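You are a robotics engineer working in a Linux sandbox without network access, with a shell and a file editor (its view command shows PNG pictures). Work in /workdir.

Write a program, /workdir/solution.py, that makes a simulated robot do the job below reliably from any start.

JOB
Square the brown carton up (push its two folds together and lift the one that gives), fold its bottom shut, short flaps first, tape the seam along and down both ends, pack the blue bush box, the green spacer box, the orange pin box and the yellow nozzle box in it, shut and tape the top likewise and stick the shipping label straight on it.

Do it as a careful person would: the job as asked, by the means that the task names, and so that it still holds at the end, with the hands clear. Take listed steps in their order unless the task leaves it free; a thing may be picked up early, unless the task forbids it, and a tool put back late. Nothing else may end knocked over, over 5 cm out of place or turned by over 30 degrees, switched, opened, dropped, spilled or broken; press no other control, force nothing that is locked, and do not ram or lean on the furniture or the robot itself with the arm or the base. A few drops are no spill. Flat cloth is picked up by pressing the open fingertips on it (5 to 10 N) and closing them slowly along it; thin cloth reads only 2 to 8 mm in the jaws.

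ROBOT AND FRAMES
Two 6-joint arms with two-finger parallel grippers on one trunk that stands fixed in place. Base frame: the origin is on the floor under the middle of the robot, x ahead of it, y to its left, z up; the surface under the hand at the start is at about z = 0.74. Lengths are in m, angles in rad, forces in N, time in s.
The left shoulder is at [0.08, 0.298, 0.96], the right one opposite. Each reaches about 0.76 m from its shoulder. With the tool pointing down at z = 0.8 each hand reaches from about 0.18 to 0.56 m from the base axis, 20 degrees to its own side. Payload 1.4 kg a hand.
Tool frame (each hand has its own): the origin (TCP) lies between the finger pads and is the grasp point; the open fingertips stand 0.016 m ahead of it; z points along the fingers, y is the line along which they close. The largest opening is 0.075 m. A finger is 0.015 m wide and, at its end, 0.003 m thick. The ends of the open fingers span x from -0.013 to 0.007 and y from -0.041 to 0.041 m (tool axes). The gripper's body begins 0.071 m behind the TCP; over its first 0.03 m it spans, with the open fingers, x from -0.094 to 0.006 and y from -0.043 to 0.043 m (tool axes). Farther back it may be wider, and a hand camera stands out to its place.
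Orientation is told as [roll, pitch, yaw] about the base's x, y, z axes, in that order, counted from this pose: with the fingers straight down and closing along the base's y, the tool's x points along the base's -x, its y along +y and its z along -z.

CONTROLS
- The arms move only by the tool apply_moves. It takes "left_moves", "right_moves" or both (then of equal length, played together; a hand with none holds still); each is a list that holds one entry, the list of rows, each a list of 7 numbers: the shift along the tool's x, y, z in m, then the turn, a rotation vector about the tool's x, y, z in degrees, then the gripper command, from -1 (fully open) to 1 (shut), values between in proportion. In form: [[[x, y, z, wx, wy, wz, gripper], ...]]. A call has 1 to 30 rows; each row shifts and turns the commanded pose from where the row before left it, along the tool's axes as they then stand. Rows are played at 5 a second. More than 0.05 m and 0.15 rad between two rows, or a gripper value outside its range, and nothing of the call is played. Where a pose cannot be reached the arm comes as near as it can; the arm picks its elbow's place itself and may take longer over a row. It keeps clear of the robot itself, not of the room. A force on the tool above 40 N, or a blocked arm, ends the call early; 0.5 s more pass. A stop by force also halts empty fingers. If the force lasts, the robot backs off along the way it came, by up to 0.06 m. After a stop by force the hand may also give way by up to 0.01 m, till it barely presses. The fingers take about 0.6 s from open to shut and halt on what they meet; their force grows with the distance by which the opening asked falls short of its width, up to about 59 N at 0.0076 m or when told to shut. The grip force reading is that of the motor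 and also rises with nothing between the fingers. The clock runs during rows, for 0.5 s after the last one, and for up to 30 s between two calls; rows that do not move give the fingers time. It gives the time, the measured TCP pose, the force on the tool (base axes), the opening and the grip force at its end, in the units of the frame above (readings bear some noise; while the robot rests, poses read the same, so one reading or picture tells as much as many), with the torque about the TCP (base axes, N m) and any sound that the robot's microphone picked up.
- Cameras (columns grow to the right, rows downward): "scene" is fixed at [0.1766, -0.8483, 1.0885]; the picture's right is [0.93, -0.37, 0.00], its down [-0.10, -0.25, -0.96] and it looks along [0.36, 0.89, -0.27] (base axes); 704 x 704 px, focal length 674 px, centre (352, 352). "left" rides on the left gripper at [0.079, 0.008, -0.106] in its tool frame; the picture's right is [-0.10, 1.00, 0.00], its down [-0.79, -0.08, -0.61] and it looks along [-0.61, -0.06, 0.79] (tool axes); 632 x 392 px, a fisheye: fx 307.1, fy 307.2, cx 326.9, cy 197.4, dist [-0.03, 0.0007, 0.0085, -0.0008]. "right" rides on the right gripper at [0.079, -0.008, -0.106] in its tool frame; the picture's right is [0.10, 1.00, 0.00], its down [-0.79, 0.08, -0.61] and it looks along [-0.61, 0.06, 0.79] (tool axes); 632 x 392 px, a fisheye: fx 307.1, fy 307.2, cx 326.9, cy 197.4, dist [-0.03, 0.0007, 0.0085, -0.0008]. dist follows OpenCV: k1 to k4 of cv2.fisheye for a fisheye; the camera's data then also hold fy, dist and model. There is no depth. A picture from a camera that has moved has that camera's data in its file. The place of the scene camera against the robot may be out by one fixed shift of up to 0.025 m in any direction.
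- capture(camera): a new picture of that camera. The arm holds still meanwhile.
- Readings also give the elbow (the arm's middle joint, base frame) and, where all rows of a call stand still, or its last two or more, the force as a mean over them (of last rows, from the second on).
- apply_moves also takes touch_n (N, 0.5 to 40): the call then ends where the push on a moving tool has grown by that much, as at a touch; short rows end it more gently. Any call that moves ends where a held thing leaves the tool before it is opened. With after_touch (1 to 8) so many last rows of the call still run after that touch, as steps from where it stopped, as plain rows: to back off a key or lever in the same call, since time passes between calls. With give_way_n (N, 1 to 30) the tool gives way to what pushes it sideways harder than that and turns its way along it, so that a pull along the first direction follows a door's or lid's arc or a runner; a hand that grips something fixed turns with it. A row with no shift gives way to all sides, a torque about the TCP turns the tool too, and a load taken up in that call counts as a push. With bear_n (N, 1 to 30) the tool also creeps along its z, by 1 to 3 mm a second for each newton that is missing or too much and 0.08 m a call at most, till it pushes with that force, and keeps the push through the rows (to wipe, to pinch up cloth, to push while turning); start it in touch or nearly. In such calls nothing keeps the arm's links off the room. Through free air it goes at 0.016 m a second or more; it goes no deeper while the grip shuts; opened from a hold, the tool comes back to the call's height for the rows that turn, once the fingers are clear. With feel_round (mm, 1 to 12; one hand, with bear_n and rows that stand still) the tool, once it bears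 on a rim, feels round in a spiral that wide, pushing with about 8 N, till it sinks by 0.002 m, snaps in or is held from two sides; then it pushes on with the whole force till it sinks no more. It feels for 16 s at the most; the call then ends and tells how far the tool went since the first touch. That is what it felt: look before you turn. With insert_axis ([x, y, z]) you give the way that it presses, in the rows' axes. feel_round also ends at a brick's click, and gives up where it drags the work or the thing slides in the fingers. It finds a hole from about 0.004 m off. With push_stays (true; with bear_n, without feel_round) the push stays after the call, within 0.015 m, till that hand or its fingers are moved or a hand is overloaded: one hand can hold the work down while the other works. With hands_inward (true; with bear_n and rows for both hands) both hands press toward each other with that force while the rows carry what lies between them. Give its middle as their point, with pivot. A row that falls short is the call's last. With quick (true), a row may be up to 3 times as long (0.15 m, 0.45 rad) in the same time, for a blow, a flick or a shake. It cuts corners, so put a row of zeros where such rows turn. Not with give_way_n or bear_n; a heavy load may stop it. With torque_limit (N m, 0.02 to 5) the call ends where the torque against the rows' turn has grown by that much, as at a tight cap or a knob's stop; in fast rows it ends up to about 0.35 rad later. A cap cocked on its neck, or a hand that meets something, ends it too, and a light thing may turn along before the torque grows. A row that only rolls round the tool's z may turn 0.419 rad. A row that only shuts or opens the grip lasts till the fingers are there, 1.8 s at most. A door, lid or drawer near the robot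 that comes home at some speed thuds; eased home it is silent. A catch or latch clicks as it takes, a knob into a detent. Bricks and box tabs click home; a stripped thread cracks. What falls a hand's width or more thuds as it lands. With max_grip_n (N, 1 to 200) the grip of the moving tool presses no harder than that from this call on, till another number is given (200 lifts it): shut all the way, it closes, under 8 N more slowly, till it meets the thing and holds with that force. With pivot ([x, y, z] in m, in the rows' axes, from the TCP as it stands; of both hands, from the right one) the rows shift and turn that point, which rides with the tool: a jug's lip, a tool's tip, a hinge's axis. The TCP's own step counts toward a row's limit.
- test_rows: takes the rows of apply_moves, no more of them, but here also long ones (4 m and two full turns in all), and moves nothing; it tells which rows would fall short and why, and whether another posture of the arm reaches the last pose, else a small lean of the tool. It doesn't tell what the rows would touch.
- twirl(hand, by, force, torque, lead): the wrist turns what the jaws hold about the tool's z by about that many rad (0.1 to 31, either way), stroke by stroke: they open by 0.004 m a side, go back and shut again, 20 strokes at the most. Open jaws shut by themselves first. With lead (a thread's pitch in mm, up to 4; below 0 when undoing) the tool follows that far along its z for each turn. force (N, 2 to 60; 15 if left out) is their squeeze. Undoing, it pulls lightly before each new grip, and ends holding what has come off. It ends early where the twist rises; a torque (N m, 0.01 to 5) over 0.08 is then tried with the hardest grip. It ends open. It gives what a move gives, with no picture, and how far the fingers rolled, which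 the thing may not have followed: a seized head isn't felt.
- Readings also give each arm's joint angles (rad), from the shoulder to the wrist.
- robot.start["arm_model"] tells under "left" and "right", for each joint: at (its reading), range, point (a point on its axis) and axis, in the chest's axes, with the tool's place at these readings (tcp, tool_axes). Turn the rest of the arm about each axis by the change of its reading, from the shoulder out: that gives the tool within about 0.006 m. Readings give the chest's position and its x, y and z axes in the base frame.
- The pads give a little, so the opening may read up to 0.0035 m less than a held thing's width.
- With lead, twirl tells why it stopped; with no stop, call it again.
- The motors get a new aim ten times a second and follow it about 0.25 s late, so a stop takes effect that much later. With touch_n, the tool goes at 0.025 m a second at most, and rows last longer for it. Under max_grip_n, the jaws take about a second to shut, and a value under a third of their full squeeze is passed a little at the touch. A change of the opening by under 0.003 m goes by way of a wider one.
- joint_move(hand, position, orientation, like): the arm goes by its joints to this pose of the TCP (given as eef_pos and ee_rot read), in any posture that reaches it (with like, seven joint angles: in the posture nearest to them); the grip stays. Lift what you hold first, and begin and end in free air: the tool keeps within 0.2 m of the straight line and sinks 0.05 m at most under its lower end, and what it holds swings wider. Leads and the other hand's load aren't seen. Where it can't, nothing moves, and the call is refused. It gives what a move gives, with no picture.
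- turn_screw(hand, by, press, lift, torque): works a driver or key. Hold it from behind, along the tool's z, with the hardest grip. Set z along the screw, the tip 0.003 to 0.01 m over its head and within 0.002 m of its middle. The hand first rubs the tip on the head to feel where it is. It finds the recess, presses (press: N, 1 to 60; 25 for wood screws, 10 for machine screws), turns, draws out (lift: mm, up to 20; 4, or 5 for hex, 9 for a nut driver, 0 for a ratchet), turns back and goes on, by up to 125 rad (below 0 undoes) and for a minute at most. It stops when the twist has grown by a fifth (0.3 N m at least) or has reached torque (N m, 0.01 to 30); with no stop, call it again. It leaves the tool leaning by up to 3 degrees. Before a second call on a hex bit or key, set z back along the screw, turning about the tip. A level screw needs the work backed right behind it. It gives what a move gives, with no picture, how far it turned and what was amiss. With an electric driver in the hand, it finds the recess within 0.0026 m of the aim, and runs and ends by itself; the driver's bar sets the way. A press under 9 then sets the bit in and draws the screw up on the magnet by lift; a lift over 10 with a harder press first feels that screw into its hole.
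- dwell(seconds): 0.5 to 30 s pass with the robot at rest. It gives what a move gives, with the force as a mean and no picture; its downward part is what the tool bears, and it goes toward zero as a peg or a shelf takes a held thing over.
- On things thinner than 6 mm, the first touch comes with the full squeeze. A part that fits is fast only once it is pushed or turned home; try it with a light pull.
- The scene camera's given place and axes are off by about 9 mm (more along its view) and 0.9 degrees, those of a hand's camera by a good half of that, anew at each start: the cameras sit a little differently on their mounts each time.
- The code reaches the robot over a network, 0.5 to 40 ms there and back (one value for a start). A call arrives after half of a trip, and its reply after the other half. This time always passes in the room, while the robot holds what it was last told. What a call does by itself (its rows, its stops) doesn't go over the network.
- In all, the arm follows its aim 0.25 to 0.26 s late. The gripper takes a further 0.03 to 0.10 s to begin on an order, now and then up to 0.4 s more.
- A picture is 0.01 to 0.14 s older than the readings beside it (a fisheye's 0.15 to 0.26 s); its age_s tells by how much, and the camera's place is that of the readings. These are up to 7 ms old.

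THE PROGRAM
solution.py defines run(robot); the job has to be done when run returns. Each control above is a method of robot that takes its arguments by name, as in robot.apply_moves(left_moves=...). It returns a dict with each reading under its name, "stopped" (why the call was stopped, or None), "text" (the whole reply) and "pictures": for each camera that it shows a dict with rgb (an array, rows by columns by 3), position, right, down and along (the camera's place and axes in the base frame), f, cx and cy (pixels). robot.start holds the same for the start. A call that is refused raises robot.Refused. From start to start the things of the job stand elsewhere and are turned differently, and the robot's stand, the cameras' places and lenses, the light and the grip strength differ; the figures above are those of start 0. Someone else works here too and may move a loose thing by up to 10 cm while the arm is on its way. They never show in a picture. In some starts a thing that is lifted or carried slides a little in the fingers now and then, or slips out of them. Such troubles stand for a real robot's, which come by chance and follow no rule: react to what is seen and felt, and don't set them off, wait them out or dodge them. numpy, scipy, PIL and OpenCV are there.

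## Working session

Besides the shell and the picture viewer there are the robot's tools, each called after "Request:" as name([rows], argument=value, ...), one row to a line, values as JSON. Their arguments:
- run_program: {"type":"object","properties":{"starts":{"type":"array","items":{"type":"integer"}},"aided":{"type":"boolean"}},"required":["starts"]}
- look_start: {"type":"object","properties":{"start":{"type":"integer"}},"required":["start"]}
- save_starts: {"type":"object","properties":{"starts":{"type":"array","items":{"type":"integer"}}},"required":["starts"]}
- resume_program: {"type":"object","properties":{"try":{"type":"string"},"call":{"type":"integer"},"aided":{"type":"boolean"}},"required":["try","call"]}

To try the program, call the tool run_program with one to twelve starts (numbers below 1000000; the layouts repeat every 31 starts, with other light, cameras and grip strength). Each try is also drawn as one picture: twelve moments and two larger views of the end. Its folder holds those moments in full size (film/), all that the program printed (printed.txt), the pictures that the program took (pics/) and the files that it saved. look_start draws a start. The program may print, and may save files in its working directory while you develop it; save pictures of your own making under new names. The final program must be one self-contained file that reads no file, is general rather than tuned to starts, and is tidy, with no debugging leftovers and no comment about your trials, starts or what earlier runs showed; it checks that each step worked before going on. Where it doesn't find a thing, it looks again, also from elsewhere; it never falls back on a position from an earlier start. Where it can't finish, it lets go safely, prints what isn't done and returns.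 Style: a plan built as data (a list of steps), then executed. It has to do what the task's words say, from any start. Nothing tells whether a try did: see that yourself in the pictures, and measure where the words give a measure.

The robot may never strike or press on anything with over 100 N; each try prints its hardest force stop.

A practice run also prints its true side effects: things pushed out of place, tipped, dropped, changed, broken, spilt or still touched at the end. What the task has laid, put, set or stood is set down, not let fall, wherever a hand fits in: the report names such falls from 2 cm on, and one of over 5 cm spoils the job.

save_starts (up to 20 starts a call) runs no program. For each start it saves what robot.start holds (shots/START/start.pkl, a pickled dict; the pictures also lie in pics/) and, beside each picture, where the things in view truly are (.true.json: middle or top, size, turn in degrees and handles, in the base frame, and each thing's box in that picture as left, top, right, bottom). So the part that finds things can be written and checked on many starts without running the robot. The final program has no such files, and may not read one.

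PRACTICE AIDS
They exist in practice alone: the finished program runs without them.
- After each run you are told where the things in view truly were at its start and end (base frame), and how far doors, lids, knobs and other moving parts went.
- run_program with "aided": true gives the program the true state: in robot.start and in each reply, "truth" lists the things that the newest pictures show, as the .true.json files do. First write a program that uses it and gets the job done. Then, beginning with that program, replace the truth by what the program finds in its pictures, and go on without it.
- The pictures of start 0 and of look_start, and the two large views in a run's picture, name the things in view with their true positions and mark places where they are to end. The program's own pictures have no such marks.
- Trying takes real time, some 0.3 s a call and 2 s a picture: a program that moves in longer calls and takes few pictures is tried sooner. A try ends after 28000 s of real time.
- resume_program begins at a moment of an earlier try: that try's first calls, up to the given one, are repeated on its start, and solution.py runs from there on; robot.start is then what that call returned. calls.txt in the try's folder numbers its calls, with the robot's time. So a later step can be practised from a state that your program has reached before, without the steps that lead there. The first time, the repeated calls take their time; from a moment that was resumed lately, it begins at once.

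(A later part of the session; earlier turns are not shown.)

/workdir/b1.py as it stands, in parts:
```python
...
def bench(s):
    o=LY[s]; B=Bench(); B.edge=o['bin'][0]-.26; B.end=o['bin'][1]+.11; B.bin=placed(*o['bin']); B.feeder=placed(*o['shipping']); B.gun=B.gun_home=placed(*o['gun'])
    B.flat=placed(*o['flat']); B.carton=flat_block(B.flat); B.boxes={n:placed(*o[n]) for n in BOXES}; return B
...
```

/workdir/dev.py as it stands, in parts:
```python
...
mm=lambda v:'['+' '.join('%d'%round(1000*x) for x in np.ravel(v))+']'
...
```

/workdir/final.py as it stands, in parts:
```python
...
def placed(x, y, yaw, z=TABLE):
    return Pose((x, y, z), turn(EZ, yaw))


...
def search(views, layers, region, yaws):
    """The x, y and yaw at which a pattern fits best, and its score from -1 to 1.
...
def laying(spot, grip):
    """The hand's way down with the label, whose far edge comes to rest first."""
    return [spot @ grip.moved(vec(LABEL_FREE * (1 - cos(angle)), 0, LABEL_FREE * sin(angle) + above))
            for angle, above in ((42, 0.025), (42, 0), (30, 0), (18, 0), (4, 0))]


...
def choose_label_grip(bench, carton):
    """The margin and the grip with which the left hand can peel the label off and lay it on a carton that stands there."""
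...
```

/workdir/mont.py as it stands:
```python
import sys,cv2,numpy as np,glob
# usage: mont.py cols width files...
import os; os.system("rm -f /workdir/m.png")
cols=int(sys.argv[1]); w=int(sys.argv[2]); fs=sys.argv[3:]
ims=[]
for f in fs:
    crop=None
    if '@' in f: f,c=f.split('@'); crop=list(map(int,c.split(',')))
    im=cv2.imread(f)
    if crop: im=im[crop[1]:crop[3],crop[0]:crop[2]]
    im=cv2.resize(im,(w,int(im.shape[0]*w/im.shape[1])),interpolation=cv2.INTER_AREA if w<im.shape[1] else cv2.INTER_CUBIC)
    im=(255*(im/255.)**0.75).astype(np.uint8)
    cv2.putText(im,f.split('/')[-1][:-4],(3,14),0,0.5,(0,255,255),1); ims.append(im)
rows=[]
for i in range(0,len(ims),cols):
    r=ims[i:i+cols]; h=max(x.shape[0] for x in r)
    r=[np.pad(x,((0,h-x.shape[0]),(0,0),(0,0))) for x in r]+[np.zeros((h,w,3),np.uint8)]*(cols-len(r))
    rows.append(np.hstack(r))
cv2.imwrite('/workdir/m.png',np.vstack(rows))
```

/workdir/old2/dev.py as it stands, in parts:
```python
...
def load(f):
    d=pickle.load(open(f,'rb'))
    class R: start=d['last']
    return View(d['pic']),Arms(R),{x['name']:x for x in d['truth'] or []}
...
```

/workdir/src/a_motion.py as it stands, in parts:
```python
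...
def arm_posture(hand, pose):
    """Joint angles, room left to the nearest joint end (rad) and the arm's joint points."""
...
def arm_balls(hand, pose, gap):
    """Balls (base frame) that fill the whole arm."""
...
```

```bash
cd /workdir && sed -n '/== 16/,$p' runs/108_start1009/log.txt | sed 's/ in\[.*rw=[0-9]*//; s/ c\[.*rw=[0-9]*//' | cut -c1-260; echo; grep -A14 'stick_label:[0-9]* scene' runs/108_start1040/log.txt | head -18| cut -c1-150; ls runs/108_start1009/o62*; python3 mont.py 2 800 runs/108_start1009/o62[6-9]*
```

```text
== 16 stick the label on
#616 t943 go_and_see:117>travel:78 |l [453 90 922] F[-4 2 -2] w75.0 c[372 -212 792] t90
#617 t943 take_label:119>find:153 left
   fit dark [561 51] [15.0] a0.64 n131
   fit dark [561 51] [15.0] a0.65 n131
#618 t946 take_label:121>travel:78 |r [421 -390 989] F[0 1 1] w74.8 c[372 -212 792] t90
#619 t951 take_label:123>travel:78 |l [465 27 949] F[0 0 2] w30.2 c[372 -212 792] t90
#620 t951 stick_label:144>take_label:124 left
   fit dark [555 46] [15.0] a0.59 n123
   fit white [551 46] [15.0, 1.0] a0.65 n58
#621 t953 stick_label:144>take_label:131 |l [446 20 853] F[-1 1 2] w30.2 c[372 -212 792] t90
#622 t956 stick_label:144>take_label:132 |l [486 29 846] F[-2 2 2] w0.2 c[372 -212 792] t90
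#623 t960 stick_label:144>take_label:134 |l [454 23 953] F[2 -1 -2] w0.2 c[372 -212 792] t90
#624 t960 stick_label:144>take_label:135 left
#625 t962 stick_label:145>travel:78 |l [348 -158 973] F[-1 1 0] w0.2 c[372 -212 792] t90
#626 t964 run:3>stick_label:146 |l [349 -157 952] F[0 1 1] w0.2 |r [422 -309 990] F[2 -3 1] w74.8 c[372 -212 792] t90
#627 t964 run:3>stick_label:147 right
#628 t964 run:3>stick_label:147 scene
   fit card [408 -134] [-26.0, -3.0, 90.0, 85.0, 90.0, 90.0, 90.0, 90.0, 90.0, 90.0] a0.88 n454
   fit white [-3 6] [-0.051, -0.003, 0.969, 42.25] a0.87 n71
   fit white [-3 7] [0.154, -0.003, 1.264, 42.278] a0.87 n70
   fit white [-3 7] [0.321, -0.003, 1.477, 42.361] a0.87 n70
   fit white [-2 4] [0.005, -0.002, 0.819, 42.158] a0.88 n71
   fit white [-2 4] [0.065, -0.003, 0.943, 42.196] a0.89 n71
   fit white [-2 5] [0.271, -0.003, 1.196, 42.265] a0.88 n71
   fit white [-3 6] [-0.073, -0.003, 0.962, 42.239] a0.87 n71
   fit white [-3 7] [0.117, -0.003, 1.254, 42.242] a0.87 n70
   fit white [-3 8] [0.302, -0.004, 1.491, 42.331] a0.85 n70
   fit white [-2 4] [0.021, -0.002, 0.83, 42.118] a0.88 n71
   fit white [-2 5] [0.108, -0.003, 0.967, 42.218] a0.87 n71
   fit white [-3 5] [0.245, -0.003, 1.199, 42.245] a0.88 n71
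#629 t968 run:3>stick_label:151 |l [334 -150 890] F[-3 3 10] w0.2 c[372 -212 792] t90
#630 t970 run:3>stick_label:152 |r [430 -196 890] F[-2 0 -1] w0.0 c[372 -212 792] t90
#631 t971 run:3>stick_label:153 |r [429 -196 860] F[0 0 5] w0.0 c[372 -212 792] t90
#632 t971 run:3>stick_label:153 |r [428 -196 860] F[2 0 9] w0.0 c[372 -212 792] t90
#633 t973 run:3>stick_label:159 |r [419 -183 860] F[3 2 6] w0.0 c[372 -212 792] t90
#634 t974 run:3>stick_label:161 |l [335 -150 891] F[1 0 1] w12.2 c[372 -212 792] t90left hand out of reach, approached as far as the arm can: row 1 (row 1: the arm can't take that pose from this posture; short by 0
#635 t981 stick_label:162>travel:78 |l [275 334 994] F[1 -1 1] w74.7 c[372 -212 792] t90
#636 t982 stick_label:162>travel:80 |l [277 329 1015] F[-3 0 -1] w74.7 c[372 -212 792] t90
#637 t984 run:3>stick_label:163 |r [406 -185 879] F[1 1 0] w48.8 c[372 -212 792] t90
#638 t990 run:3>stick_label:164 |r [386 -178 860] F[2 2 12] w48.8 c[372 -212 792] t90
#639 t997 run:3>stick_label:164 |r [368 -168 864] F[-1 -1 -1] w48.8 c[372 -212 792] t90
#640 t1001 run:3>stick_label:164 |r [382 -145 871] F[-1 -2 -2] w48.8 c[372 -212 792] t90
#641 t1003 run:3>stick_label:165 |r [422 -310 990] F[-3 2 -1] w74.8 c[372 -212 792] t90
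#642 t1003 run:3>stick_label:166 right
#643 t1003 run:3>stick_label:166 scene
   fit card [407 -137] [-26.0, -3.0, 90.0, 85.0, 90.0, 92.0, 90.0, 90.0, 89.0, 90.0] a0.96 n456
   fit white [389 -168] [-33.0, 1.0] a0.94 n82

#830 t1260 run:3>stick_label:147 scene
   fit card [410 -134] [-28.0, 1.0, 90.0, 85.0, 90.0, 89.0, 90.0, 90.0, 90.0, 90.0] a0.85 n417
   fit white [0 8] [-0.429, -0.004, 1.18, 42.119] a0.85 n77
   fit white [0 8] [-0.228, -0.004, 1.362, 42.214] a0.85 n77
   fit white [0 8] [-0.009, -0.004, 1.525, 42.331] a0.86 n78
   fit white [0 6] [-0.268, -0.003, 1.161, 42.168] a0.85 n77
   fit white [0 6] [-0.136, -0.003, 1.301, 42.238] a0.85 n77
   fit white [0 6] [0.047, -0.003, 1.459, 42.322] a0.84 n78
   fit white [0 8] [-0.443, -0.004, 1.172, 42.084] a0.85 n77
   fit white [0 8] [-0.272, -0.004, 1.316, 42.165] a0.85 n77
   fit white [0 8] [-0.033, -0.004, 1.508, 42.289] a0.86 n78
   fit white [0 6] [-0.288, -0.003, 1.127, 42.129] a0.85 n77
   fit white [0 6] [-0.152, -0.003, 1.27, 42.207] a0.85 n77
   fit white [0 6] [0.032, -0.003, 1.437, 42.285] a0.84 n78
#831 t1264 run:3>stick_label:151 |l [339 -135 887] F[-4 6 11] w0.3 c[369 -210 792] t90 in[408 -133 748] y153.0 btf=90 fbf=90 ftf=90 ltf=90 rtf=95 rw=9
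--
#845 t1300 run:3>stick_label:166 scene
   fit card [409 -138] [-27.0, 1.0, 90.0, 85.0, 90.0, 89.0, 90.0, 90.0, 90.0, 90.0] a0.95 n417
runs/108_start1009/o620_left.png
runs/108_start1009/o624_left.png
runs/108_start1009/o627_right.png
runs/108_start1009/o628_scene.png
```

View /workdir/m.png

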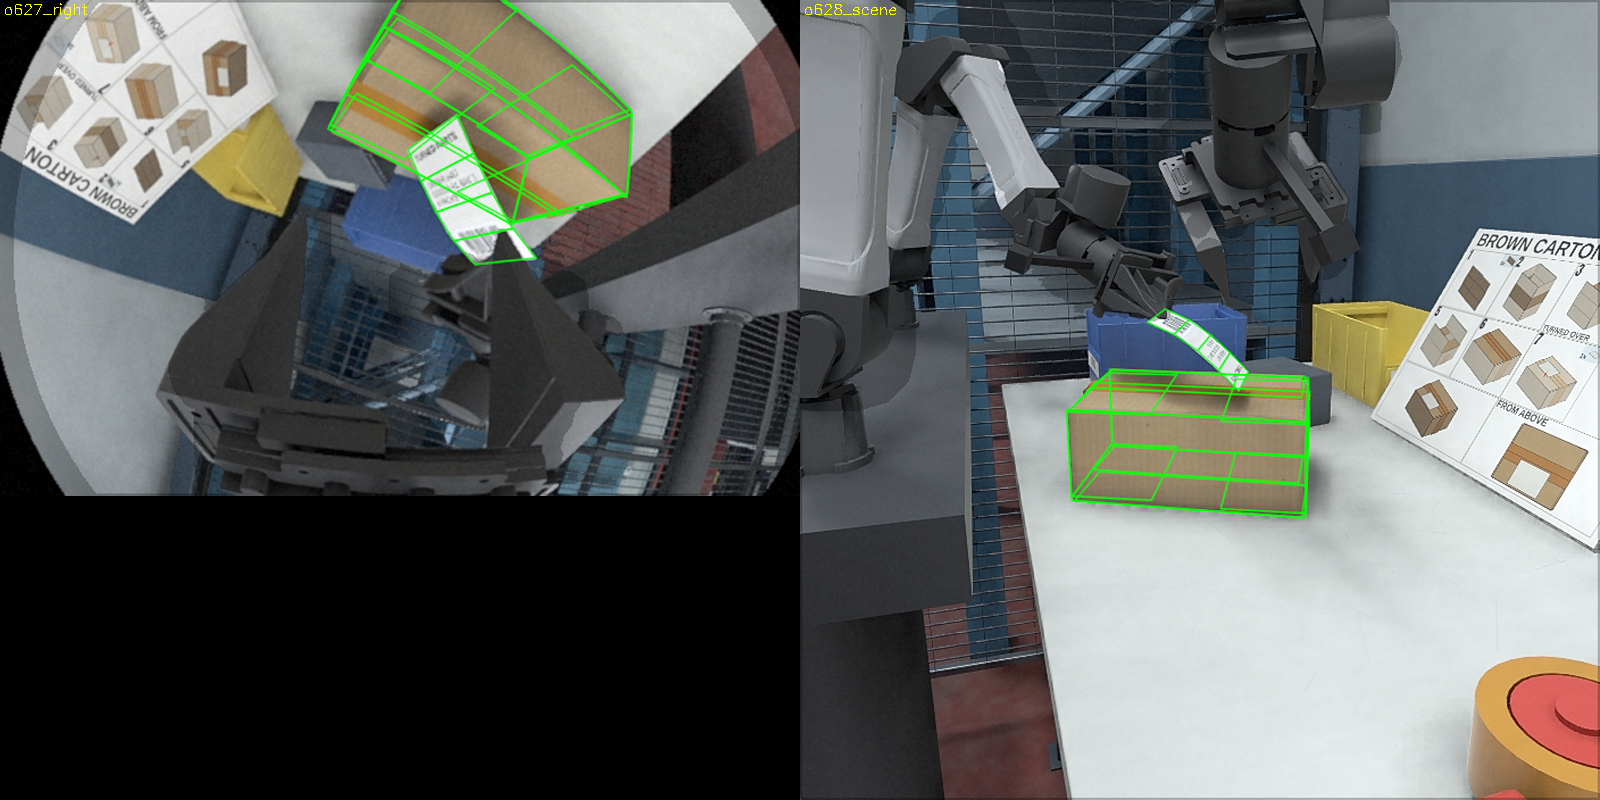

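```bash
cd /workdir && cat src/a_motion.py src/e_poses.py
```

```text
"""Erect a carton, tape its bottom, pack four boxes, tape its top and label it. The steps are listed in PLAN, at the end.

Lengths are in m and forces in N; angles of joints and between two poses are in rad, all others in degrees."""

from contextlib import suppress
from functools import lru_cache, partial
from itertools import islice, product

import cv2
import numpy as np
from scipy import ndimage
from scipy.optimize import least_squares
from scipy.spatial.transform import Rotation

HANDS = ("left", "right")
SIDE = {"left": 1.0, "right": -1.0}
TABLE = 0.74
EX, EY, EZ = np.eye(3)
DOWN = np.diag([-1.0, 1.0, -1.0])
OPENING = 0.075
WRIST = np.array([-0.044, 0.0, -0.1663])
UPPER_ARM, FOREARM, WRIST_LINK, BEND = 0.264, 0.2522, 0.074, 0.24
JOINT_RANGE = np.array([[-2.58, 2.58], [-1.536, 2.059], [0.035, 3.054],
                        [-1.536, 1.536], [0.035, 3.107], [-2.059, 2.059]])
STIFFNESS = np.array([325.0, 320.0, 320.0, 13.5, 13.5, 11.0])
TIP = np.array([0.0, 0.0, 0.016])
CAMERA = np.array([0.079, 0.0, -0.106])


class Failed(Exception):
    """A step could not be done."""


def vec(*values):
    return np.array(values, float)


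def unit(v):
    v = np.asarray(v, float)
    return v / np.linalg.norm(v)


def turn(axis, degrees):
    return cv2.Rodrigues(unit(axis) * np.radians(degrees))[0]


def sin(degrees):
    return np.sin(np.radians(degrees))


def cos(degrees):
    return np.cos(np.radians(degrees))


def rotvec(matrix):
    return Rotation.from_matrix(matrix).as_rotvec()


def wrap(degrees, period=360.0):
    return (degrees + period / 2) % period - period / 2


class Pose:
    """A rigid placement; `a @ b` chains placements or maps points."""

    def __init__(self, p=(0, 0, 0), R=None):
        self.p = np.array(p, float)
        self.R = np.eye(3) if R is None else np.array(R, float)

    def __matmul__(self, other):
        if isinstance(other, Pose):
            return Pose(self.p + self.R @ other.p, self.R @ other.R)
        return np.asarray(other, float) @ self.R.T + self.p

    def inv(self):
        return Pose(-self.R.T @ self.p, self.R.T)

    def moved(self, shift):
        return Pose(self.p + shift, self.R)

    def ahead(self, distance):
        return self.moved(self.R[:, 2] * distance)

    def turned(self, axis, degrees, about=None):
        about = self.p if about is None else np.asarray(about, float)
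        R = turn(axis, degrees)
        return Pose(about + R @ (self.p - about), R @ self.R)

    def toward(self, other, share):
        step = Rotation.from_rotvec(share * rotvec(self.R.T @ other.R)).as_matrix()
        return Pose(self.p + share * (other.p - self.p), self.R @ step)

    def apart(self, other):
        return np.linalg.norm(other.p - self.p), np.linalg.norm(rotvec(self.R.T @ other.R))

    def is_near(self, other, shift, angle):
        return np.all(np.less(self.apart(other), (shift, angle)))

    @property
    def yaw(self):
        return np.degrees(np.arctan2(self.R[1, 0], self.R[0, 0]))


def tool_axes(along, closing):
    """Tool orientation with the fingers pointing `along` and tool y near `closing`."""
    z = unit(along)
    y = unit(np.asarray(closing, float) - z * np.dot(closing, z))
    return np.column_stack([np.cross(y, z), y, z])


def hanging(yaw=0.0, lean=0.0):
    """Fingers down, tips leaning ahead by `lean`, the whole turned by `yaw`."""
    return turn(EZ, yaw) @ turn(EY, -lean) @ DOWN


def shoulder(hand):
    return vec(0.06, 0.3 * SIDE[hand], 0.96)


def bearing(hand, point):
    d = np.asarray(point)[:2] - shoulder(hand)[:2]
    return np.degrees(np.arctan2(d[1], d[0]))


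def arm_posture(hand, pose):
    """Joint angles, room left to the nearest joint end (rad) and the arm's joint points."""
    wrist = pose @ WRIST
    d = wrist - shoulder(hand)
    azimuth = np.arctan2(d[1], d[0])
    out = vec(np.cos(azimuth), np.sin(azimuth), 0)
    across = vec(-out[1], out[0], 0)
    z = pose.R[:, 2]
    swing = np.arcsin(np.clip(z @ across, -1, 1))
    pitch = np.arctan2(z[2], z @ out)
    link = out * np.cos(pitch) + EZ * np.sin(pitch)
    normal = np.cross(across, link)
    roll = np.arctan2(np.cross(normal, pose.R[:, 0]) @ z, normal @ pose.R[:, 0])
    root = shoulder(hand) + 0.02 * out
    end = wrist - WRIST_LINK * link
    r, h = (end - root) @ out, (end - root)[2]
    cosine = (r * r + h * h - UPPER_ARM ** 2 - FOREARM ** 2) / (2 * UPPER_ARM * FOREARM)
    elbow = np.arccos(np.clip(cosine, -1, 1))
    rise = np.arctan2(h, r) + np.arctan2(FOREARM * np.sin(elbow), UPPER_ARM + FOREARM * np.cos(elbow))
    q = vec(-SIDE[hand] * azimuth, np.pi / 2 - rise, elbow + BEND, rise - elbow - pitch - BEND,
            np.pi / 2 + SIDE[hand] * swing, -SIDE[hand] * roll)
    room = min(np.min(q - JOINT_RANGE[:, 0]), np.min(JOINT_RANGE[:, 1] - q), 2.0 * (0.985 - cosine))
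    joints = [root, root + UPPER_ARM * (out * np.cos(rise) + EZ * np.sin(rise)), end, wrist]
    return q, room, joints


def arm_pose(hand, q):
    """The tool pose at the given joint angles."""
    lean = np.degrees(np.pi - q[1] - q[2] - q[3])
    R = hanging(np.degrees(-SIDE[hand] * q[0]), lean)
    out = turn(EZ, np.degrees(-SIDE[hand] * q[0])) @ EX
    wrist = shoulder(hand) + 0.02 * out + WRIST_LINK * R[:, 2]
    for length, rise in ((UPPER_ARM, np.pi / 2 - q[1]), (FOREARM, np.pi / 2 - q[1] - q[2] + BEND)):
        wrist += length * (out * np.cos(rise) + EZ * np.sin(rise))
    R = R @ turn(EX, -SIDE[hand] * np.degrees(q[4] - np.pi / 2)) @ turn(EZ, -SIDE[hand] * np.degrees(q[5]))
    return Pose(wrist - R @ WRIST, R)


def joint_room(hand, pose):
    return arm_posture(hand, pose)[1]


def first_in_reach(hand, poses, room):
    """The first pose that leaves the joints so much room, else the one that leaves most."""
    return max(poses, key=lambda pose: min(joint_room(hand, pose), room))


def twists(hand, q):
    """How the tool shifts and turns with each joint."""
    pose = arm_pose(hand, q)
    others = [arm_pose(hand, q + step) for step in 1e-5 * np.eye(6)]
    return np.array([np.r_[other.p - pose.p, rotvec(other.R @ pose.R.T)] for other in others]) / 1e-5


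def reachable_angles(hand, pose, offsets=0.0):
    """Joint readings for the pose, turned as little as need be about the fingertips."""
    q = arm_posture(hand, pose)[0]
    low, high = JOINT_RANGE[:, 0] + vec(0.02, 0.02, 0.51, 0.02, 0.02, 0.02), JOINT_RANGE[:, 1] - 0.02
    if np.all((q - offsets > low) & (q - offsets < high)):
        return q - offsets

    def misses(angles):
        other = arm_pose(hand, angles + offsets)
        return np.r_[other @ TIP - pose @ TIP, 0.03 * rotvec(pose.R.T @ other.R)]

    return least_squares(misses, np.clip(q - offsets, low + 0.01, high - 0.01), bounds=(low, high), max_nfev=15).x


def loaded(hand, pose, force, at=None, moment=(0, 0, 0)):
    """The pose to command so that the soft arm stands at `pose` while it exerts a force at a point."""
    q = reachable_angles(hand, pose)
    lever = (pose @ TIP if at is None else at) - pose.p
    return arm_pose(hand, q + twists(hand, q) @ np.r_[force, np.cross(lever, force) + moment] / STIFFNESS)


def fingertip(point, axes, across=0.0):
    """The tool pose that puts the fingers' end, `across` off their middle, on a point."""
    return Pose(point - axes @ (TIP + across * EY), axes)


def chain(start, end, count):
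    return np.linspace(start, end, count)


@lru_cache(maxsize=64)
def gripper_balls(gap):
    """Balls (x, y, z, radius in tool axes) that fill the gripper and its camera."""
    balls = [chain((-0.044, 0, -0.10, 0.031), (-0.044, 0, -0.166, 0.033), 4),
             chain((-0.01, 0, -0.135, 0.008), (0.07, 0, -0.128, 0.008), 6), [(0.09, 0, -0.118, 0.017)]]
    balls += [chain((-0.08, y, -0.071, 0.015), (-0.008, y, -0.071, 0.015), 4) for y in (-0.03, 0, 0.03)]
    for side in (-1, 1):
        for x, z, r in ((-0.002, 0.013, 0.003), (-0.007, 0.004, 0.004), (0.001, 0.004, 0.004), (-0.012, -0.008, 0.005),
                        (0, -0.008, 0.006), (-0.025, -0.023, 0.007), (-0.003, -0.024, 0.009), (-0.005, -0.043, 0.012),
                        (-0.04, -0.04, 0.01), (-0.065, -0.05, 0.008), (-0.086, -0.055, 0.008)):
            balls.append([(x, side * (gap / 2 + r), z, r)])
    return np.vstack(balls)


def carried(pose, balls):
    return np.c_[pose @ balls[:, :3], balls[:, 3]]


def arm_balls(hand, pose, gap):
    """Balls (base frame) that fill the whole arm."""
    root, elbow, end, wrist = arm_posture(hand, pose)[2]
    motor = unit(np.cross(wrist - end, np.cross(EZ, root - shoulder(hand))))
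    bend = unit(np.cross(end - elbow, np.cross(EZ, root - shoulder(hand))))
    links = ((wrist, end, 0.036, 3), (wrist + 0.04 * motor, wrist + 0.07 * motor, 0.034, 2),
             (end, elbow + 0.06 * bend, 0.036, 8), (elbow, root, 0.042, 7))
    return np.vstack([carried(pose, gripper_balls(gap))] + [chain((*a, r), (*b, r), n) for a, b, r, n in links])


def ball_gap(some, others):
    return np.min(np.linalg.norm(some[:, None, :3] - others[:, :3], axis=2) - some[:, None, 3] - others[:, 3])


def body_gap(hand, pose, balls):
    """How far balls that ride with the tool keep from the shoulders and their own upper arm."""
    root, elbow, *_ = arm_posture(hand, pose)[2]
    body = [chain((*root, 0.06), (*elbow, 0.05), 6), chain((0.05, -0.3, 0.94, 0.08), (0.05, 0.3, 0.94, 0.08), 2)]
    return ball_gap(carried(pose, balls), np.vstack(body))


class Arms:
    """Turns true tool poses into the rows that the robot plays, allowing for the joints' offsets."""

    def __init__(self, robot):
        self.robot = robot
        self.last = robot.start
        self.offsets = {h: np.zeros(6) for h in HANDS}
        self.sent = {h: self.reading(h) for h in HANDS}
        self.gap = {h: self.width(h) for h in HANDS}
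        self.heard, self.unsure = "", set()

    def reading(self, hand):
        R = Rotation.from_euler("xyz", self.last[hand + "_ee_rot"]).as_matrix()
        return Pose(self.last[hand + "_eef_pos"], R @ DOWN)

    def corrected(self, hand, pose):
        return arm_pose(hand, arm_posture(hand, pose)[0] + self.offsets[hand])

    def pose(self, hand):
        return self.corrected(hand, self.reading(hand))

    def aim(self, hand):
        return self.corrected(hand, self.sent[hand])

    def width(self, hand):
        return self.last[hand + "_gripper_width"]

    def force(self, hand):
        return np.array(self.last.get(hand + "_mean force", self.last[hand + "_contact_force"]))

    def play(self, legs, speed=0.2, spin=40.0, **options):
        """Each leg names a pose and/or a gap ("left_gap") per hand, and may set speed, spin or rows.

        Returns why the move ended early, or None."""
        hands = [h for h in HANDS if any(h in leg or h + "_gap" in leg for leg in legs)]
        at, gap = {h: self.aim(h) for h in hands}, dict(self.gap)
        track = []
        for leg in legs:
            count = leg.get("rows", 1)
            for h in hands:
                far, angle = at[h].apart(leg.get(h, at[h]))
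                count = max(count, far / min(0.046, leg.get("speed", speed) / 5),
                            angle / min(0.14, np.radians(leg.get("spin", spin)) / 5))
                gap[h] = leg.get(h + "_gap", gap[h])
            for share in np.linspace(0, 1, int(np.ceil(count - 1e-6)) + 1)[1:]:
                poses = {h: arm_pose(h, reachable_angles(h, at[h].toward(leg.get(h, at[h]), share), self.offsets[h]))
                         for h in hands}
                before = track[-1][0] if track else self.sent
                parts = 1 + int(max(np.max(before[h].apart(poses[h]) / vec(0.0495, 0.149)) for h in hands))
                track += [({h: before[h].toward(poses[h], (i + 1) / parts) for h in hands}, dict(gap))
                          for i in range(parts)]
            at = {h: leg.get(h, at[h]) for h in hands}
        self.heard = ""
        for first in range(0, len(track), 30):
            rows, sent = {h: [] for h in hands}, dict(self.sent)
            for poses, gaps in track[first:first + 30]:
                for h in hands:
                    step = sent[h].inv() @ poses[h]
                    grip = float(np.clip(1 - 2 * gaps[h] / OPENING, -1, 1))
                    rows[h].append([*step.p.tolist(), *np.degrees(rotvec(step.R)).tolist(), grip])
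                    sent[h], self.gap[h] = poses[h], gaps[h]
            still = {h: self.reading(h) for h in HANDS if h not in hands}
            self.last = self.robot.apply_moves(**{h + "_moves": [rows[h]] for h in hands}, **options)
            self.sent = sent
            self.heard += " ".join(line for line in self.last["text"].splitlines() if "heard" in line)
            if self.last["stopped"]:
                return self.after_stop(still)
            if "out of reach" in self.last["text"]:
                self.sent.update({h: self.reading(h) for h in hands})
                self.unsure.update(hands)
                return "out of reach"
        return None

    def after_stop(self, still):
        """A stop leaves both hands aiming where they stood, so a still one that was pressing on something presses anew."""
        reason = self.last["stopped"]
        pressing = {h: self.aim(h) for h, stood in still.items() if stood.apart(self.sent[h])[0] > 0.008}
        self.sent, self.unsure = {h: still.get(h, self.reading(h)) for h in HANDS}, set(HANDS)
        if pressing:
            self.play([pressing], speed=0.08)
        self.last = {**self.last, "stopped": reason}
        return reason

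    def settle(self, hand):
        """After a stop a hand's aim is known only roughly, till it hangs free and empty as now."""
        if hand in self.unsure:
            self.unsure.remove(hand)
            goal = self.aim(hand)
            if self.lag(hand, goal) > 0.003:
                self.sent[hand] = self.reading(hand)
                self.go(hand, goal)

    def go(self, hand, *poses, gap=None, **options):
        legs = [{hand: pose} for pose in poses]
        if gap is not None:
            legs[0][hand + "_gap"] = gap
        return self.play(legs, **options)

    def lag(self, hand, pose):
        return np.linalg.norm(self.pose(hand) @ TIP - pose @ TIP)

    def follow(self, legs, force=9.0, **options):
        """Play the legs one by one, each time aiming further by what the arms gave way, up to about `force`."""
        most = force * vec(0.5, 0.6, 0.4, 0.24, 0.18, 0.1) / STIFFNESS
        for leg in legs:
            further = {}
            for h in set(HANDS) & set(leg):
                give = arm_posture(h, self.aim(h))[0] - arm_posture(h, self.pose(h))[0]
                give[3] += np.sum((give - np.clip(give, -most, most))[1:3])
                further[h] = arm_pose(h, reachable_angles(h, leg[h]) + np.clip(0.9 * give, -most, most))
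            trouble = self.play([{**leg, **further}], **options)
            if trouble or any(self.lag(h, leg[h]) > 0.025 for h in further):
                return trouble or "held up"
        return None

    def bear(self, hand, pose, force):
        """Press with a force on a surface that lies about where the pose has the fingertips."""
        self.go(hand, pose, loaded(hand, pose, 0.6 * force), speed=0.08)
        met = pose.moved(unit(force) * (unit(force) @ (self.pose(hand) @ TIP - pose @ TIP)))
        self.go(hand, loaded(hand, met, force), speed=0.08)
        return met

    def swing(self, *goals, **options):
        """Free move through the given legs along straight lines in joint space."""
        at, legs = {h: arm_posture(h, self.aim(h))[0] for h in HANDS}, []
        for goal in goals:
            ends = {h: reachable_angles(h, goal[h]) for h in HANDS if h in goal}
            count = 1 + int(max(np.abs(q - at[h]).max() for h, q in ends.items()) / 0.1)
            legs += [{**goal, **{h: arm_pose(h, at[h] + (q - at[h]) * (i + 1) / count) for h, q in ends.items()}}
                     for i in range(count)]
            at.update(ends)
        return self.play(legs, speed=0.3, spin=42.0, **options)


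CRADLE_GAP, WIDE_CRADLE = 0.014, 0.026
CLAMP_GAPS = {"left": 0.0, "right": 0.06}
# Slant, pitch and the share of the carton's roll that the hand follows. Under about 50 degrees of slant the
# slippery finger touches in place of its pad.
CLAMP_STYLES = {"left": [(62, pitch, share) for share in (0, 0.25, 0.5, -0.25) for pitch in (30, 45, 60, 15, 75, 0)],
                "right": list(product((62, 70), (70, 80, 60, 90, 50, 100, 40, 30), (1,)))}


def cradle_gap(hand, angle):
    return CRADLE_GAP if angle < 30 else {"left": 0.002, "right": 0.032}[hand]


def cradle(hand, tube, angle=0.0, off=0.0, up=0.0):
    """The slightly open fingers round a fold of the lying carton, whose end walls stand at `angle`.

    With the inner finger resting on the flat carton, the outer one's tip is level with the fold's hinge,
    where a push opens it best. `tube` is the middle of the wall on the table."""
    if hand == "left":
        tilt = np.interp(angle, (0, 4, 22, 45), (18, 26, 40, 32))
        tip = vec(0, LONG / 2 + 0.006 * (angle >= 30), 0.003)
    else:
        tilt, depth = np.interp(angle, (0, 4, 30), (17, 25, 38)), np.interp(angle, (22, 60, 90), (0, 0.004, 0.012))
        slope, beyond = max(angle, 90 - tilt), np.interp(angle, (22, 45), (0, BOARD))
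        fold = vec(0, -LONG / 2, BOARD) + turn(EX, -max(angle, 2)) @ vec(0, -SHORT, -beyond)
        tip = fold + vec(0, depth * cos(slope) / sin(slope), -depth)
    axes = turn(EX, -SIDE[hand] * tilt) @ hanging(0, 3 + 14 * sin(min(angle, 90)) * (hand == "right"))
    return tube @ fingertip(tip + vec(0, SIDE[hand] * off, up), axes, SIDE[hand] * cradle_gap(hand, angle) / 2)


def clamp(hand, middle, half, pitch, slant):
    """The fingertips' edge on a wall `half` beside `middle`, turned by `pitch` about the line between the hands."""
    inward, ahead = -SIDE[hand] * EY, vec(sin(pitch), 0, -cos(pitch))
    axes = tool_axes(sin(slant) * inward + cos(slant) * ahead, np.cross(ahead, inward))
    return middle @ fingertip(-half * inward - 0.007 * axes[:, 0], axes)


def watching(hand, target, place):
    """The pose at `place` from which the hand's camera sees the target clear of the fingers, and how poorly."""
    def rated(lean, tilt):
        pose = Pose(place, turn(EZ, out) @ turn(EY, -tilt) @ hanging(aside, lean))
        x, y, along = pose.inv() @ target - CAMERA
        return pose, abs(0.34 + np.arctan2(x, along)) + 0.5 * np.arctan2(y, along) ** 2 + 0.004 * tilt

    out = bearing(hand, place)
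    aside = np.clip(wrap(np.degrees(np.arctan2(*(target - place)[1::-1])) - out), -88, 88)
    choices = sorted((rated(lean, tilt) for lean in range(-20, 80, 5) for tilt in (0, 15, 30, 45)), key=lambda choice: choice[1])
    return next((choice for choice in choices if joint_room(hand, choice[0]) > 0.12), (choices[0][0], np.inf))


def box_grips(size, ways):
    """For each (lean, roll, skew, shift) and either end: its cost, the pose that takes a box and how it then sits."""
    grips = []
    for (lean, roll, skew, shift), end in product(ways, (0, 180)):
        tip = vec(shift + 0.01 * sin(lean), 0, max(0.013, size[2] - 0.02) + 0.006 * sin(lean) ** 2)
        take = fingertip(tip + 0.01 * abs(sin(roll)) * EZ, turn(EZ, skew) @ turn(EX, roll) @ hanging(0, lean))
        cost = abs(lean - 30) / 20 + (roll / 12) ** 2 + (skew / 15) ** 2 + (shift / 0.015) ** 2
        grips.append((cost, placed(0, 0, end, 0) @ take, fingertip(tip, hanging(0, lean))))
    return sorted(grips, key=lambda grip: grip[0])


PACKING_WAYS = tuple(product((22, 32, 40, 47), (0, -10, 10, -18, 18), (0, -18, 18), (0, 0.012)))
ANY_WAYS = tuple(product((-10, 5, 22, 35, 45, 52, 57), (0, -10, 10, -20, 20), (0, -20, 20), (0, 0.012, -0.014, -0.026)))


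def backed_off(pose, distance):
    """The pose drawn back and up within the plane between the fingers."""
    up = unit(EZ - pose.R[:, 1] * pose.R[2, 1])
    return pose.moved(distance * unit(up - pose.R[:, 2]))
```

```bash
cd /workdir && grep -h 'stick_label:1[45][0-9] |l' runs/10[2368]_*/log.txt | grep -v ' |r' | cut -c1-80 | awk '{print}' | grep -v travel | head -60
```

```text
#638 t986 run:3>stick_label:148 |l [309 -69 908] F[0 -3 -2] w12.2 c[380 -198 792
#607 t946 run:3>stick_label:148 |l [309 -72 931] F[1 -2 -2] w12.2 c[383 -202 792
#614 t927 run:3>stick_label:148 |l [321 -78 909] F[1 -3 -2] w12.2 c[385 -207 792
#642 t990 run:3>stick_label:148 |l [334 -52 905] F[2 -1 -3] w12.0 c[390 -212 792
#599 t917 run:3>stick_label:148 |l [320 -54 906] F[2 -3 -3] w12.3 c[397 -198 792
#597 t937 run:3>stick_label:148 |l [342 -170 871] F[0 2 1] w12.3 c[364 -208 792]
#648 t1010 run:3>stick_label:148 |l [352 -72 910] F[1 -4 -1] w12.2 c[443 -167 79
#618 t942 run:3>stick_label:143 |l [346 -139 858] F[1 0 5] w0.3 c[377 -200 792] 
#623 t951 run:3>stick_label:152 |l [309 -73 911] F[-1 -5 -1] w12.2 c[377 -200 79
#638 t1031 run:3>stick_label:143 |l [347 -129 879] F[-3 4 9] w0.3 c[377 -201 792
#643 t1039 run:3>stick_label:152 |l [306 -64 921] F[2 -2 -3] w12.1 c[377 -201 79
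#698 t1062 run:3>stick_label:143 |l [344 -112 876] F[-1 3 4] w0.4 c[374 -194 792
#703 t1071 run:3>stick_label:152 |l [310 -43 926] F[0 -2 -2] w12.2 c[374 -194 79
#615 t952 run:3>stick_label:143 |l [333 -130 875] F[2 1 2] w0.3 c[382 -195 792] 
#620 t961 run:3>stick_label:152 |l [300 -63 931] F[1 -3 -2] w12.2 c[382 -195 792
#642 t1003 run:3>stick_label:143 |l [352 -149 859] F[0 -1 4] w0.0 c[395 -203 792
#647 t1012 run:3>stick_label:152 |l [314 -89 914] F[1 -5 -1] w12.0 c[395 -203 79
#629 t970 run:3>stick_label:143 |l [350 -141 854] F[-1 1 4] w0.2 c[380 -209 792]
#634 t978 run:3>stick_label:152 |l [313 -78 906] F[2 -3 -1] w12.2 c[380 -209 792
#615 t954 run:3>stick_label:143 |l [342 -153 862] F[-2 2 4] w0.0 c[382 -215 792]
#620 t962 run:3>stick_label:152 |l [304 -88 913] F[0 -2 -2] w12.0 c[382 -215 792
#850 t1257 run:3>stick_label:143 |l [345 -159 867] F[1 0 5] w0.4 c[391 -211 792]
#855 t1265 run:3>stick_label:152 |l [308 -95 916] F[1 -3 -2] w12.2 c[391 -211 79
#608 t936 run:3>stick_label:143 |l [345 -140 855] F[0 0 4] w0.0 c[383 -205 792] 
#613 t944 run:3>stick_label:152 |l [308 -79 908] F[1 -2 -2] w12.0 c[383 -205 792
#621 t935 run:3>stick_label:143 |l [341 -153 870] F[-1 2 4] w0.0 c[379 -213 792]
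#626 t943 run:3>stick_label:152 |l [303 -88 921] F[0 -2 -2] w12.2 c[379 -213 792
#644 t995 run:3>stick_label:143 |l [330 -145 890] F[-4 3 9] w0.3 c[373 -211 792]
#649 t1002 run:3>stick_label:152 |l [331 -145 891] F[1 -1 0] w12.3 c[373 -211 79
#663 t997 run:3>stick_label:143 |l [342 -124 851] F[-3 5 7] w0.4 c[371 -202 792]
#668 t1005 run:3>stick_label:152 |l [307 -61 904] F[1 -2 -2] w12.2 c[371 -202 79
#605 t927 run:3>stick_label:143 |l [342 -143 874] F[0 -2 3] w0.4 c[388 -206 792]
#610 t936 run:3>stick_label:152 |l [305 -77 926] F[2 -3 -1] w12.1 c[388 -206 792
#632 t981 run:3>stick_label:143 |l [374 -115 872] F[0 1 3] w0.3 c[421 -169 792] 
#637 t990 run:3>stick_label:152 |l [341 -49 923] F[1 -3 -2] w12.3 c[421 -169 792
#596 t900 run:3>stick_label:143 |l [351 -139 869] F[-3 3 5] w0.0 c[391 -207 792]
#601 t908 run:3>stick_label:152 |l [314 -72 919] F[0 0 -2] w12.2 c[391 -207 792]
#609 t950 run:3>stick_label:143 |l [344 -146 868] F[1 1 3] w0.2 c[378 -213 792] 
#614 t959 run:3>stick_label:152 |l [309 -80 918] F[1 -3 -2] w12.2 c[378 -213 792
#639 t969 run:3>stick_label:143 |l [395 -102 860] F[2 -1 1] w0.0 c[428 -162 792]
#644 t978 run:3>stick_label:152 |l [357 -38 912] F[1 -3 -2] w12.2 c[428 -162 792
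#625 t964 run:3>stick_label:143 |l [344 -121 861] F[-3 4 6] w0.4 c[375 -201 792]
#630 t973 run:3>stick_label:152 |l [309 -58 911] F[-1 0 -3] w12.1 c[375 -201 792
#610 t929 run:3>stick_label:143 |l [342 -150 869] F[-1 4 5] w0.2 c[383 -209 792]
#615 t937 run:3>stick_label:152 |l [302 -84 918] F[1 -2 -1] w12.1 c[383 -209 792
#662 t1016 run:3>stick_label:143 |l [342 -182 853] F[2 1 4] w0.2 c[387 -251 792]
#667 t1024 run:3>stick_label:152 |l [306 -147 872] F[2 -4 -2] w12.2 c[387 -251 7
#618 t944 run:3>stick_label:143 |l [352 -139 855] F[-1 3 5] w0.2 c[380 -209 792]
#623 t952 run:3>stick_label:152 |l [312 -76 908] F[0 -3 -2] w12.1 c[379 -209 792
#599 t919 run:3>stick_label:143 |l [365 -124 866] F[-1 5 4] w0.3 c[392 -190 792]
#604 t928 run:3>stick_label:152 |l [329 -58 919] F[1 -3 -2] w12.3 c[392 -190 792
#640 t983 run:3>stick_label:143 |l [336 -161 867] F[2 0 5] w0.4 c[388 -201 792] 
#645 t991 run:3>stick_label:152 |l [298 -95 914] F[0 -3 -2] w12.2 c[388 -201 792
#613 t938 run:3>stick_label:151 |l [338 -136 860] F[-1 2 4] w0.2 c[364 -211 792]
#593 t898 run:3>stick_label:151 |l [356 -116 855] F[0 0 2] w0.2 c[392 -198 792] 
#629 t968 run:3>stick_label:151 |l [334 -150 890] F[-3 3 10] w0.2 c[372 -212 792
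#831 t1264 run:3>stick_label:151 |l [339 -135 887] F[-4 6 11] w0.3 c[369 -210 79
```

```bash
cd /workdir && cat src/f_bench.py | sed -n 1,110p; cat > t1.py <<'EOF'
import sys,json,re; sys.path.insert(0,'/workdir')
from dev import *
import dev
from multiprocessing import Pool
_lg=dev.label_grip
def lg(*a):
    g=_lg(*a); g.args=a; return g
dev.label_grip=lg
def one(d):
    try: job=pickle.load(open(glob.glob(d+'/state_16_*')[0],'rb'))[0]
    except Exception: return None
    L=open(d+'/log.txt').read().split('== 16')[1]
    m=re.findall(r'#(\d+) t\d+ run:3>stick_label:\d+ scene\n   fit card \[(\d+) (-?\d+)\] \[(-?\d+)',L)[0]
    a=re.search(r'stick_label:1(43|51) \|l (\[.*?\]) F(\[.*?\])',L)
    try: job=pickle.load(open(glob.glob(d+'/state_17_*')[0],'rb'))[0]
    except Exception: job.bench.feeder=placed(.561,.051,15)
    B=job.bench; K=placed(int(m[1])/1e3,int(m[2])/1e3,int(m[3]),B.standing.p[2])
    r,g=choose_label_grip(B,K); p=laying(K@LABEL_SPOT,g)[-1]; q,room,J=arm_posture('left',p)
    b=arm_balls('left',p,0.); loc=K.inv()@b[:,:3]; over=(np.abs(loc[:,0])<LONG/2+.01)&(np.abs(loc[:,1])<SHORT/2+.01); 
    i=np.argsort(np.where(over&(np.linalg.norm(b[:,:3]-p.p,axis=1)>.04),loc[:,2]-b[:,3],9))[0]
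    return '%s %s r%.3f plan%s got%s F%s q%s wr%s low %s %.0f'%(d[5:],np.round(g.args,3),r,mm(p.p),a[2],a[3],np.round(q,2),mm(J[2]),mm(p.inv()@b[i,:3]),1000*(loc[i,2]-b[i,3]))
if __name__=='__main__':
    for o in Pool(6).map(one,sorted(glob.glob('runs/10[368]_*'))):
        if o: print(o)
EOF
python3 t1.py
```

```text
class Block:
    """A cuboid to keep clear of."""

    def __init__(self, pose, bounds):
        self.pose, self.bounds = pose, vec(*bounds)
        self.local = pose.inv()

    def clearance(self, balls):
        at = self.local @ balls[:, :3]
        beyond = np.maximum(self.bounds[::2] - at, at - self.bounds[1::2])
        return np.min(np.linalg.norm(np.maximum(beyond, 0), axis=1) + np.minimum(beyond.max(1), 0) - balls[:, 3])

    def faces(self):
        return (self.pose @ block(*self.bounds))[np.array(BLOCK_FACES)]

    def screens(self, eye, target, spread):
        """Whether it stands between an eye and some of the spots spread round a target."""
        spots = np.c_[target + rectangle(-spread, spread, -spread, spread, 0.02), np.zeros(4)]
        return any(self.clearance(chain(spot, (*eye, 0), 24)) < 0 < self.clearance(spot[None]) for spot in spots)

    def rim(self):
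        """Points round its sides, as balls without size."""
        corners = rectangle(*self.bounds[:5])
        points = np.linspace(corners, np.roll(corners, 1, 0), 4, endpoint=False).reshape(-1, 3) + 0.005 * EZ
        return np.c_[self.pose @ points, np.zeros(len(points))]


def box_block(place, size):
    return Block(place, (*box_area(size), 0, size[2]))


def block_round(shape):
    corners = shape.place.inv() @ shape.build(shape.values)
    return Block(shape.place, np.c_[corners.min(0) - 0.003, corners.max(0) + 0.003].ravel())


def flat_block(place):
    return Block(place, (-HALF_TUBE, HALF_TUBE, -HALF_FLAT, HALF_FLAT, 0, 0.012))


def standing_block(place, spare=0.0, height=0.19):
    return Block(placed(*place.p[:2], place.yaw), (*grown(box_area((2 * HALF_LONG, 2 * HALF_SHORT)), spare), 0, height))


def tube_of(flat):
    return flat.moved(flat.R @ EY * (HALF_FLAT - LONG / 2 - 0.002))


def flat_of(tube):
    return tube.moved(tube.p - tube_of(tube).p)


class Bench:
    """What is known of the table and the things on it, and where there is room."""

    def __init__(self):
        self.edge = self.end = None
        self.bin = self.roll = self.feeder = self.gun = self.gun_home = self.gun_taken = self.flat = None
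        self.boxes, self.sizes, self.label_up = {}, dict(BOXES), dict.fromkeys(BOXES, True)
        self.carton = self.standing = self.flaps = None
        self.bottom_down, self.wall, self.shear = False, 0.0, 0.0
        self.squaring = self.work = None
        self.blocked = []

    def stand(self, place, flaps):
        """Note where the carton stands (the middle of its upper opening, x along it) and its upper flaps' angles."""
        self.standing, self.flaps = place, flaps
        self.carton = standing_block(place, 0.004, place.p[2] + max(0.015, FLAP * cos(min(flaps))) + 0.004 - TABLE)

    def named(self):
        found = {"table": Block(Pose(), (self.edge, 1.5, -1, 1, 0, TABLE - 0.003)),
                 "stand": Block(Pose(), (-0.3, 0.165, -0.445, 0.445, 0, 0.868)),
                 "mast": Block(Pose(), (-0.07, 0, -0.03, 0.03, 0.8, 1.8)),
                 "fence": Block(Pose(), (-0.5, 1.5, self.end + 0.105, 1, 0, 2)),
                 "board": Block(Pose((self.edge + 0.455, 0, TABLE), turn(EY, 25)), (0, 0.1, -0.6, 0.3, 0, 0.4)),
                 "bin": Block(self.bin, BIN), "feeder": Block(self.feeder, FEEDER),
                 "label": Block(self.feeder, (*LABEL, FEEDER[5] - 0.01, FEEDER[5])),
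                 "rolls": Block(self.roll, ROLLS),
                 "gun": self.gun and Block(self.gun, (HUB[0] - 0.05, 0.19, -0.045, 0.08, 0, 0.058)),
                 "handle": self.gun and Block(self.gun, (HANDLE[0], 0.25, -0.04, 0.01, 0, 0.05)),
                 "carton": self.carton}
        found.update({name: box_block(place, self.sizes[name]) for name, place in self.boxes.items()})
        return found

    def obstacles(self, *skip):
        return [thing for name, thing in self.named().items() if thing and name not in skip]

    def fixtures(self):
        return self.obstacles("table", "carton", *BOXES)

    def screens(self, eye, target, spread):
        """The fixtures that hide a part of what lies round the target."""
        return [thing for thing in (Block(self.bin, BIN), Block(self.feeder, FEEDER)) if thing.screens(eye, target, spread)]

    def choose_places(self):
        """Pick where the carton is squared up, and where it is folded, taped and packed."""
        fixed, x = self.fixtures(), max(0.39, self.edge + 0.12)

        def squaring_room(tube):
            hands = [min(margin(h, cradle(h, tube, angle, 0.008), CRADLE_GAP, fixed) for angle in (0, 22, 45)) for h in HANDS]
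            hands += [max(margin(h, clamp(h, tube.moved(0.11 * EZ), HALF_LONG + 0.025, 60, slant), 0.05, fixed)
                          for slant in (40, 55)) for h in HANDS]
            rims = [chain((-HALF_TUBE, y, z, 0), (HALF_TUBE, y, z, 0), 8)
                    for y, z in ((-0.3, 0.01), (0.12, 0.01), (0.2, 0.07), (0.255, 0.11))]
            swept = carried(tube, np.vstack(rims))
            rooms = np.minimum(hands + [thing.clearance(swept) for thing in fixed], 0.025)
            return rooms.sum() + 3 * rooms.min() - 0.05 * np.hypot(*(tube.p[:2] - (x + 0.02, -0.17))) - 2e-4 * abs(tube.yaw)

103_start128 [90.    23.    -0.009] r0.014 plan[341 -144 859] got[346 -139 858] F[1 0 5] q[ 1.32  0.97  1.4   0.14  2.65 -0.86] wr[171 -137 974] low [-8 -30 -71] 2
103_start137 [-90. -30.   0.] r0.012 plan[353 -130 858] got[347 -129 879] F[-3 4 9] q[ 0.83  0.69  2.23 -0.97  1.38  1.72] wr[263 79 938] low [-80 30 -71] -14
103_start145 [90.     0.     0.012] r0.016 plan[356 -109 859] got[344 -112 876] F[-1 3 4] q[ 1.21  0.69  2.09 -0.73  2.2  -1.27] wr[178 -9 955] low [-5 -12 -43] 12
103_start155 [90.  0.  0.] r0.021 plan[345 -126 859] got[333 -130 875] F[2 1 2] q[ 1.26  0.73  1.98 -0.61  2.3  -1.2 ] wr[168 -37 958] low [-5 -12 -43] 12
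103_start162 [90.    15.    -0.006] r0.020 plan[353 -157 859] got[352 -149 859] F[0 -1 4] q[ 1.3   0.95  1.46 -0.05  2.57 -0.97] wr[178 -127 971] low [-5 -12 -43] 12
103_start164 [90.  0.  0.] r0.020 plan[341 -144 859] got[350 -141 854] F[-1 1 4] q[ 1.28  0.76  1.92 -0.59  2.29 -1.21] wr[165 -49 958] low [-5 -12 -43] 12
103_start165 [-90.    -15.     -0.006] r0.010 plan[346 -152 859] got[342 -153 862] F[-2 2 4] q[ 1.    0.66  2.21 -0.89  1.82  1.79] wr[224 43 948] low [-80 30 -71] -4
103_start166 [90.    15.    -0.006] r0.018 plan[345 -160 859] got[345 -159 867] F[1 0 5] q[ 1.31  0.93  1.5  -0.09  2.56 -1.  ] wr[171 -122 970] low [-5 -12 -43] 12
103_start167 [90.  0.  0.] r0.021 plan[344 -145 859] got[345 -140 855] F[0 0 4] q[ 1.28  0.78  1.88 -0.55  2.32 -1.19] wr[168 -56 959] low [-5 -12 -43] 12
103_start171 [90.  0.  0.] r0.022 plan[347 -146 859] got[341 -153 870] F[-1 2 4] q[ 1.27  0.78  1.87 -0.55  2.31 -1.19] wr[170 -57 959] low [-5 -12 -43] 12
103_start172 [-90. -30.   0.] r0.015 plan[343 -137 858] got[330 -145 890] F[-4 3 9] q[ 0.87  0.69  2.24 -0.98  1.43  1.74] wr[252 73 937] low [-80 30 -71] -14
106_start174 [-90.    -15.      0.006] r0.016 plan[334 -129 859] got[342 -124 851] F[-3 5 7] q[ 0.97  0.62  2.32 -0.97  1.74  1.75] wr[217 68 947] low [-80 30 -71] -4
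106_start175 [90.  0.  0.] r0.022 plan[354 -141 859] got[342 -143 874] F[0 -2 3] q[ 1.25  0.78  1.89 -0.57  2.3  -1.2 ] wr[176 -52 958] low [-5 -12 -43] 12
106_start177 [90.    15.     0.006] r0.018 plan[389 -94 859] got[374 -115 872] F[0 1 3] q[ 1.18  0.78  1.86 -0.45  2.42 -1.19] wr[205 -47 962] low [-32 -30 -71] 1
106_start178 [90.  0.  0.] r0.022 plan[353 -142 859] got[351 -139 869] F[-3 3 5] q[ 1.25  0.78  1.89 -0.57  2.3  -1.2 ] wr[175 -53 958] low [-5 -12 -43] 12
106_start180 [90.  0.  0.] r0.022 plan[346 -143 859] got[344 -146 868] F[1 1 3] q[ 1.26  0.76  1.93 -0.61  2.26 -1.23] wr[170 -45 957] low [-5 -12 -43] 12
106_start181 [-90.   0.   0.] r0.014 plan[392 -95 859] got[395 -102 860] F[2 -1 1] q[ 0.93  0.62  2.28 -0.91  1.99  1.75] wr[234 68 951] low [-5 12 -43] 12
106_start182 [-90.    -15.      0.006] r0.015 plan[348 -122 859] got[344 -121 861] F[-3 4 6] q[ 0.93  0.62  2.31 -0.97  1.7   1.74] wr[229 74 947] low [-80 30 -71] -4
106_start183 [90.  0.  0.] r0.020 plan[339 -149 859] got[342 -150 869] F[-1 4 5] q[ 1.29  0.77  1.9  -0.58  2.3  -1.2 ] wr[164 -54 958] low [-5 -12 -43] 12
106_start184 [90.    15.     0.006] r-0.006 plan[341 -190 859] got[342 -182 853] F[2 1 4] q[ 1.34  1.27  0.76  0.65  2.7  -0.61] wr[179 -205 985] low [-32 -30 -71] 1
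106_start185 [ 90.    -15.      0.006] r0.022 plan[343 -137 859] got[352 -139 855] F[-1 3 5] q[ 1.21  0.67  2.1  -0.76  2.02 -1.26] wr[177 -7 959] low [-5 -12 -43] 13
106_start187 [90.  0.  0.] r0.022 plan[358 -122 859] got[365 -124 866] F[-1 5 4] q[ 1.22  0.72  2.02 -0.68  2.22 -1.26] wr[179 -24 956] low [-5 -12 -43] 12
106_start204 [90.    23.     0.003] r0.017 plan[348 -137 859] got[336 -161 867] F[2 0 5] q[ 1.3   0.96  1.42  0.13  2.65 -0.86] wr[178 -133 975] low [-8 -30 -71] 2
108_start1002 [-90.      0.      0.012] r0.013 plan[341 -138 859] got[338 -136 860] F[-1 2 4] q[ 1.1   0.63  2.24 -0.84  2.13  1.83] wr[196 33 954] low [-5 12 -43] 12
108_start1006 [ 90.    -15.      0.006] r0.022 plan[353 -123 859] got[356 -116 855] F[0 0 2] q[ 1.15  0.64  2.18 -0.83  1.9  -1.32] wr[188 15 957] low [-5 -12 -43] 13
108_start1009 [-90. -30.   0.] r0.015 plan[342 -139 858] got[334 -150 890] F[-3 3 10] q[ 0.88  0.69  2.24 -0.98  1.44  1.75] wr[251 71 937] low [-80 30 -71] -14
108_start1040 [-90.    -30.      0.012] r0.014 plan[349 -127 858] got[339 -135 887] F[-4 6 11] q[ 0.82  0.68  2.25 -0.98  1.35  1.71] wr[262 83 938] low [-80 30 -71] -14
```

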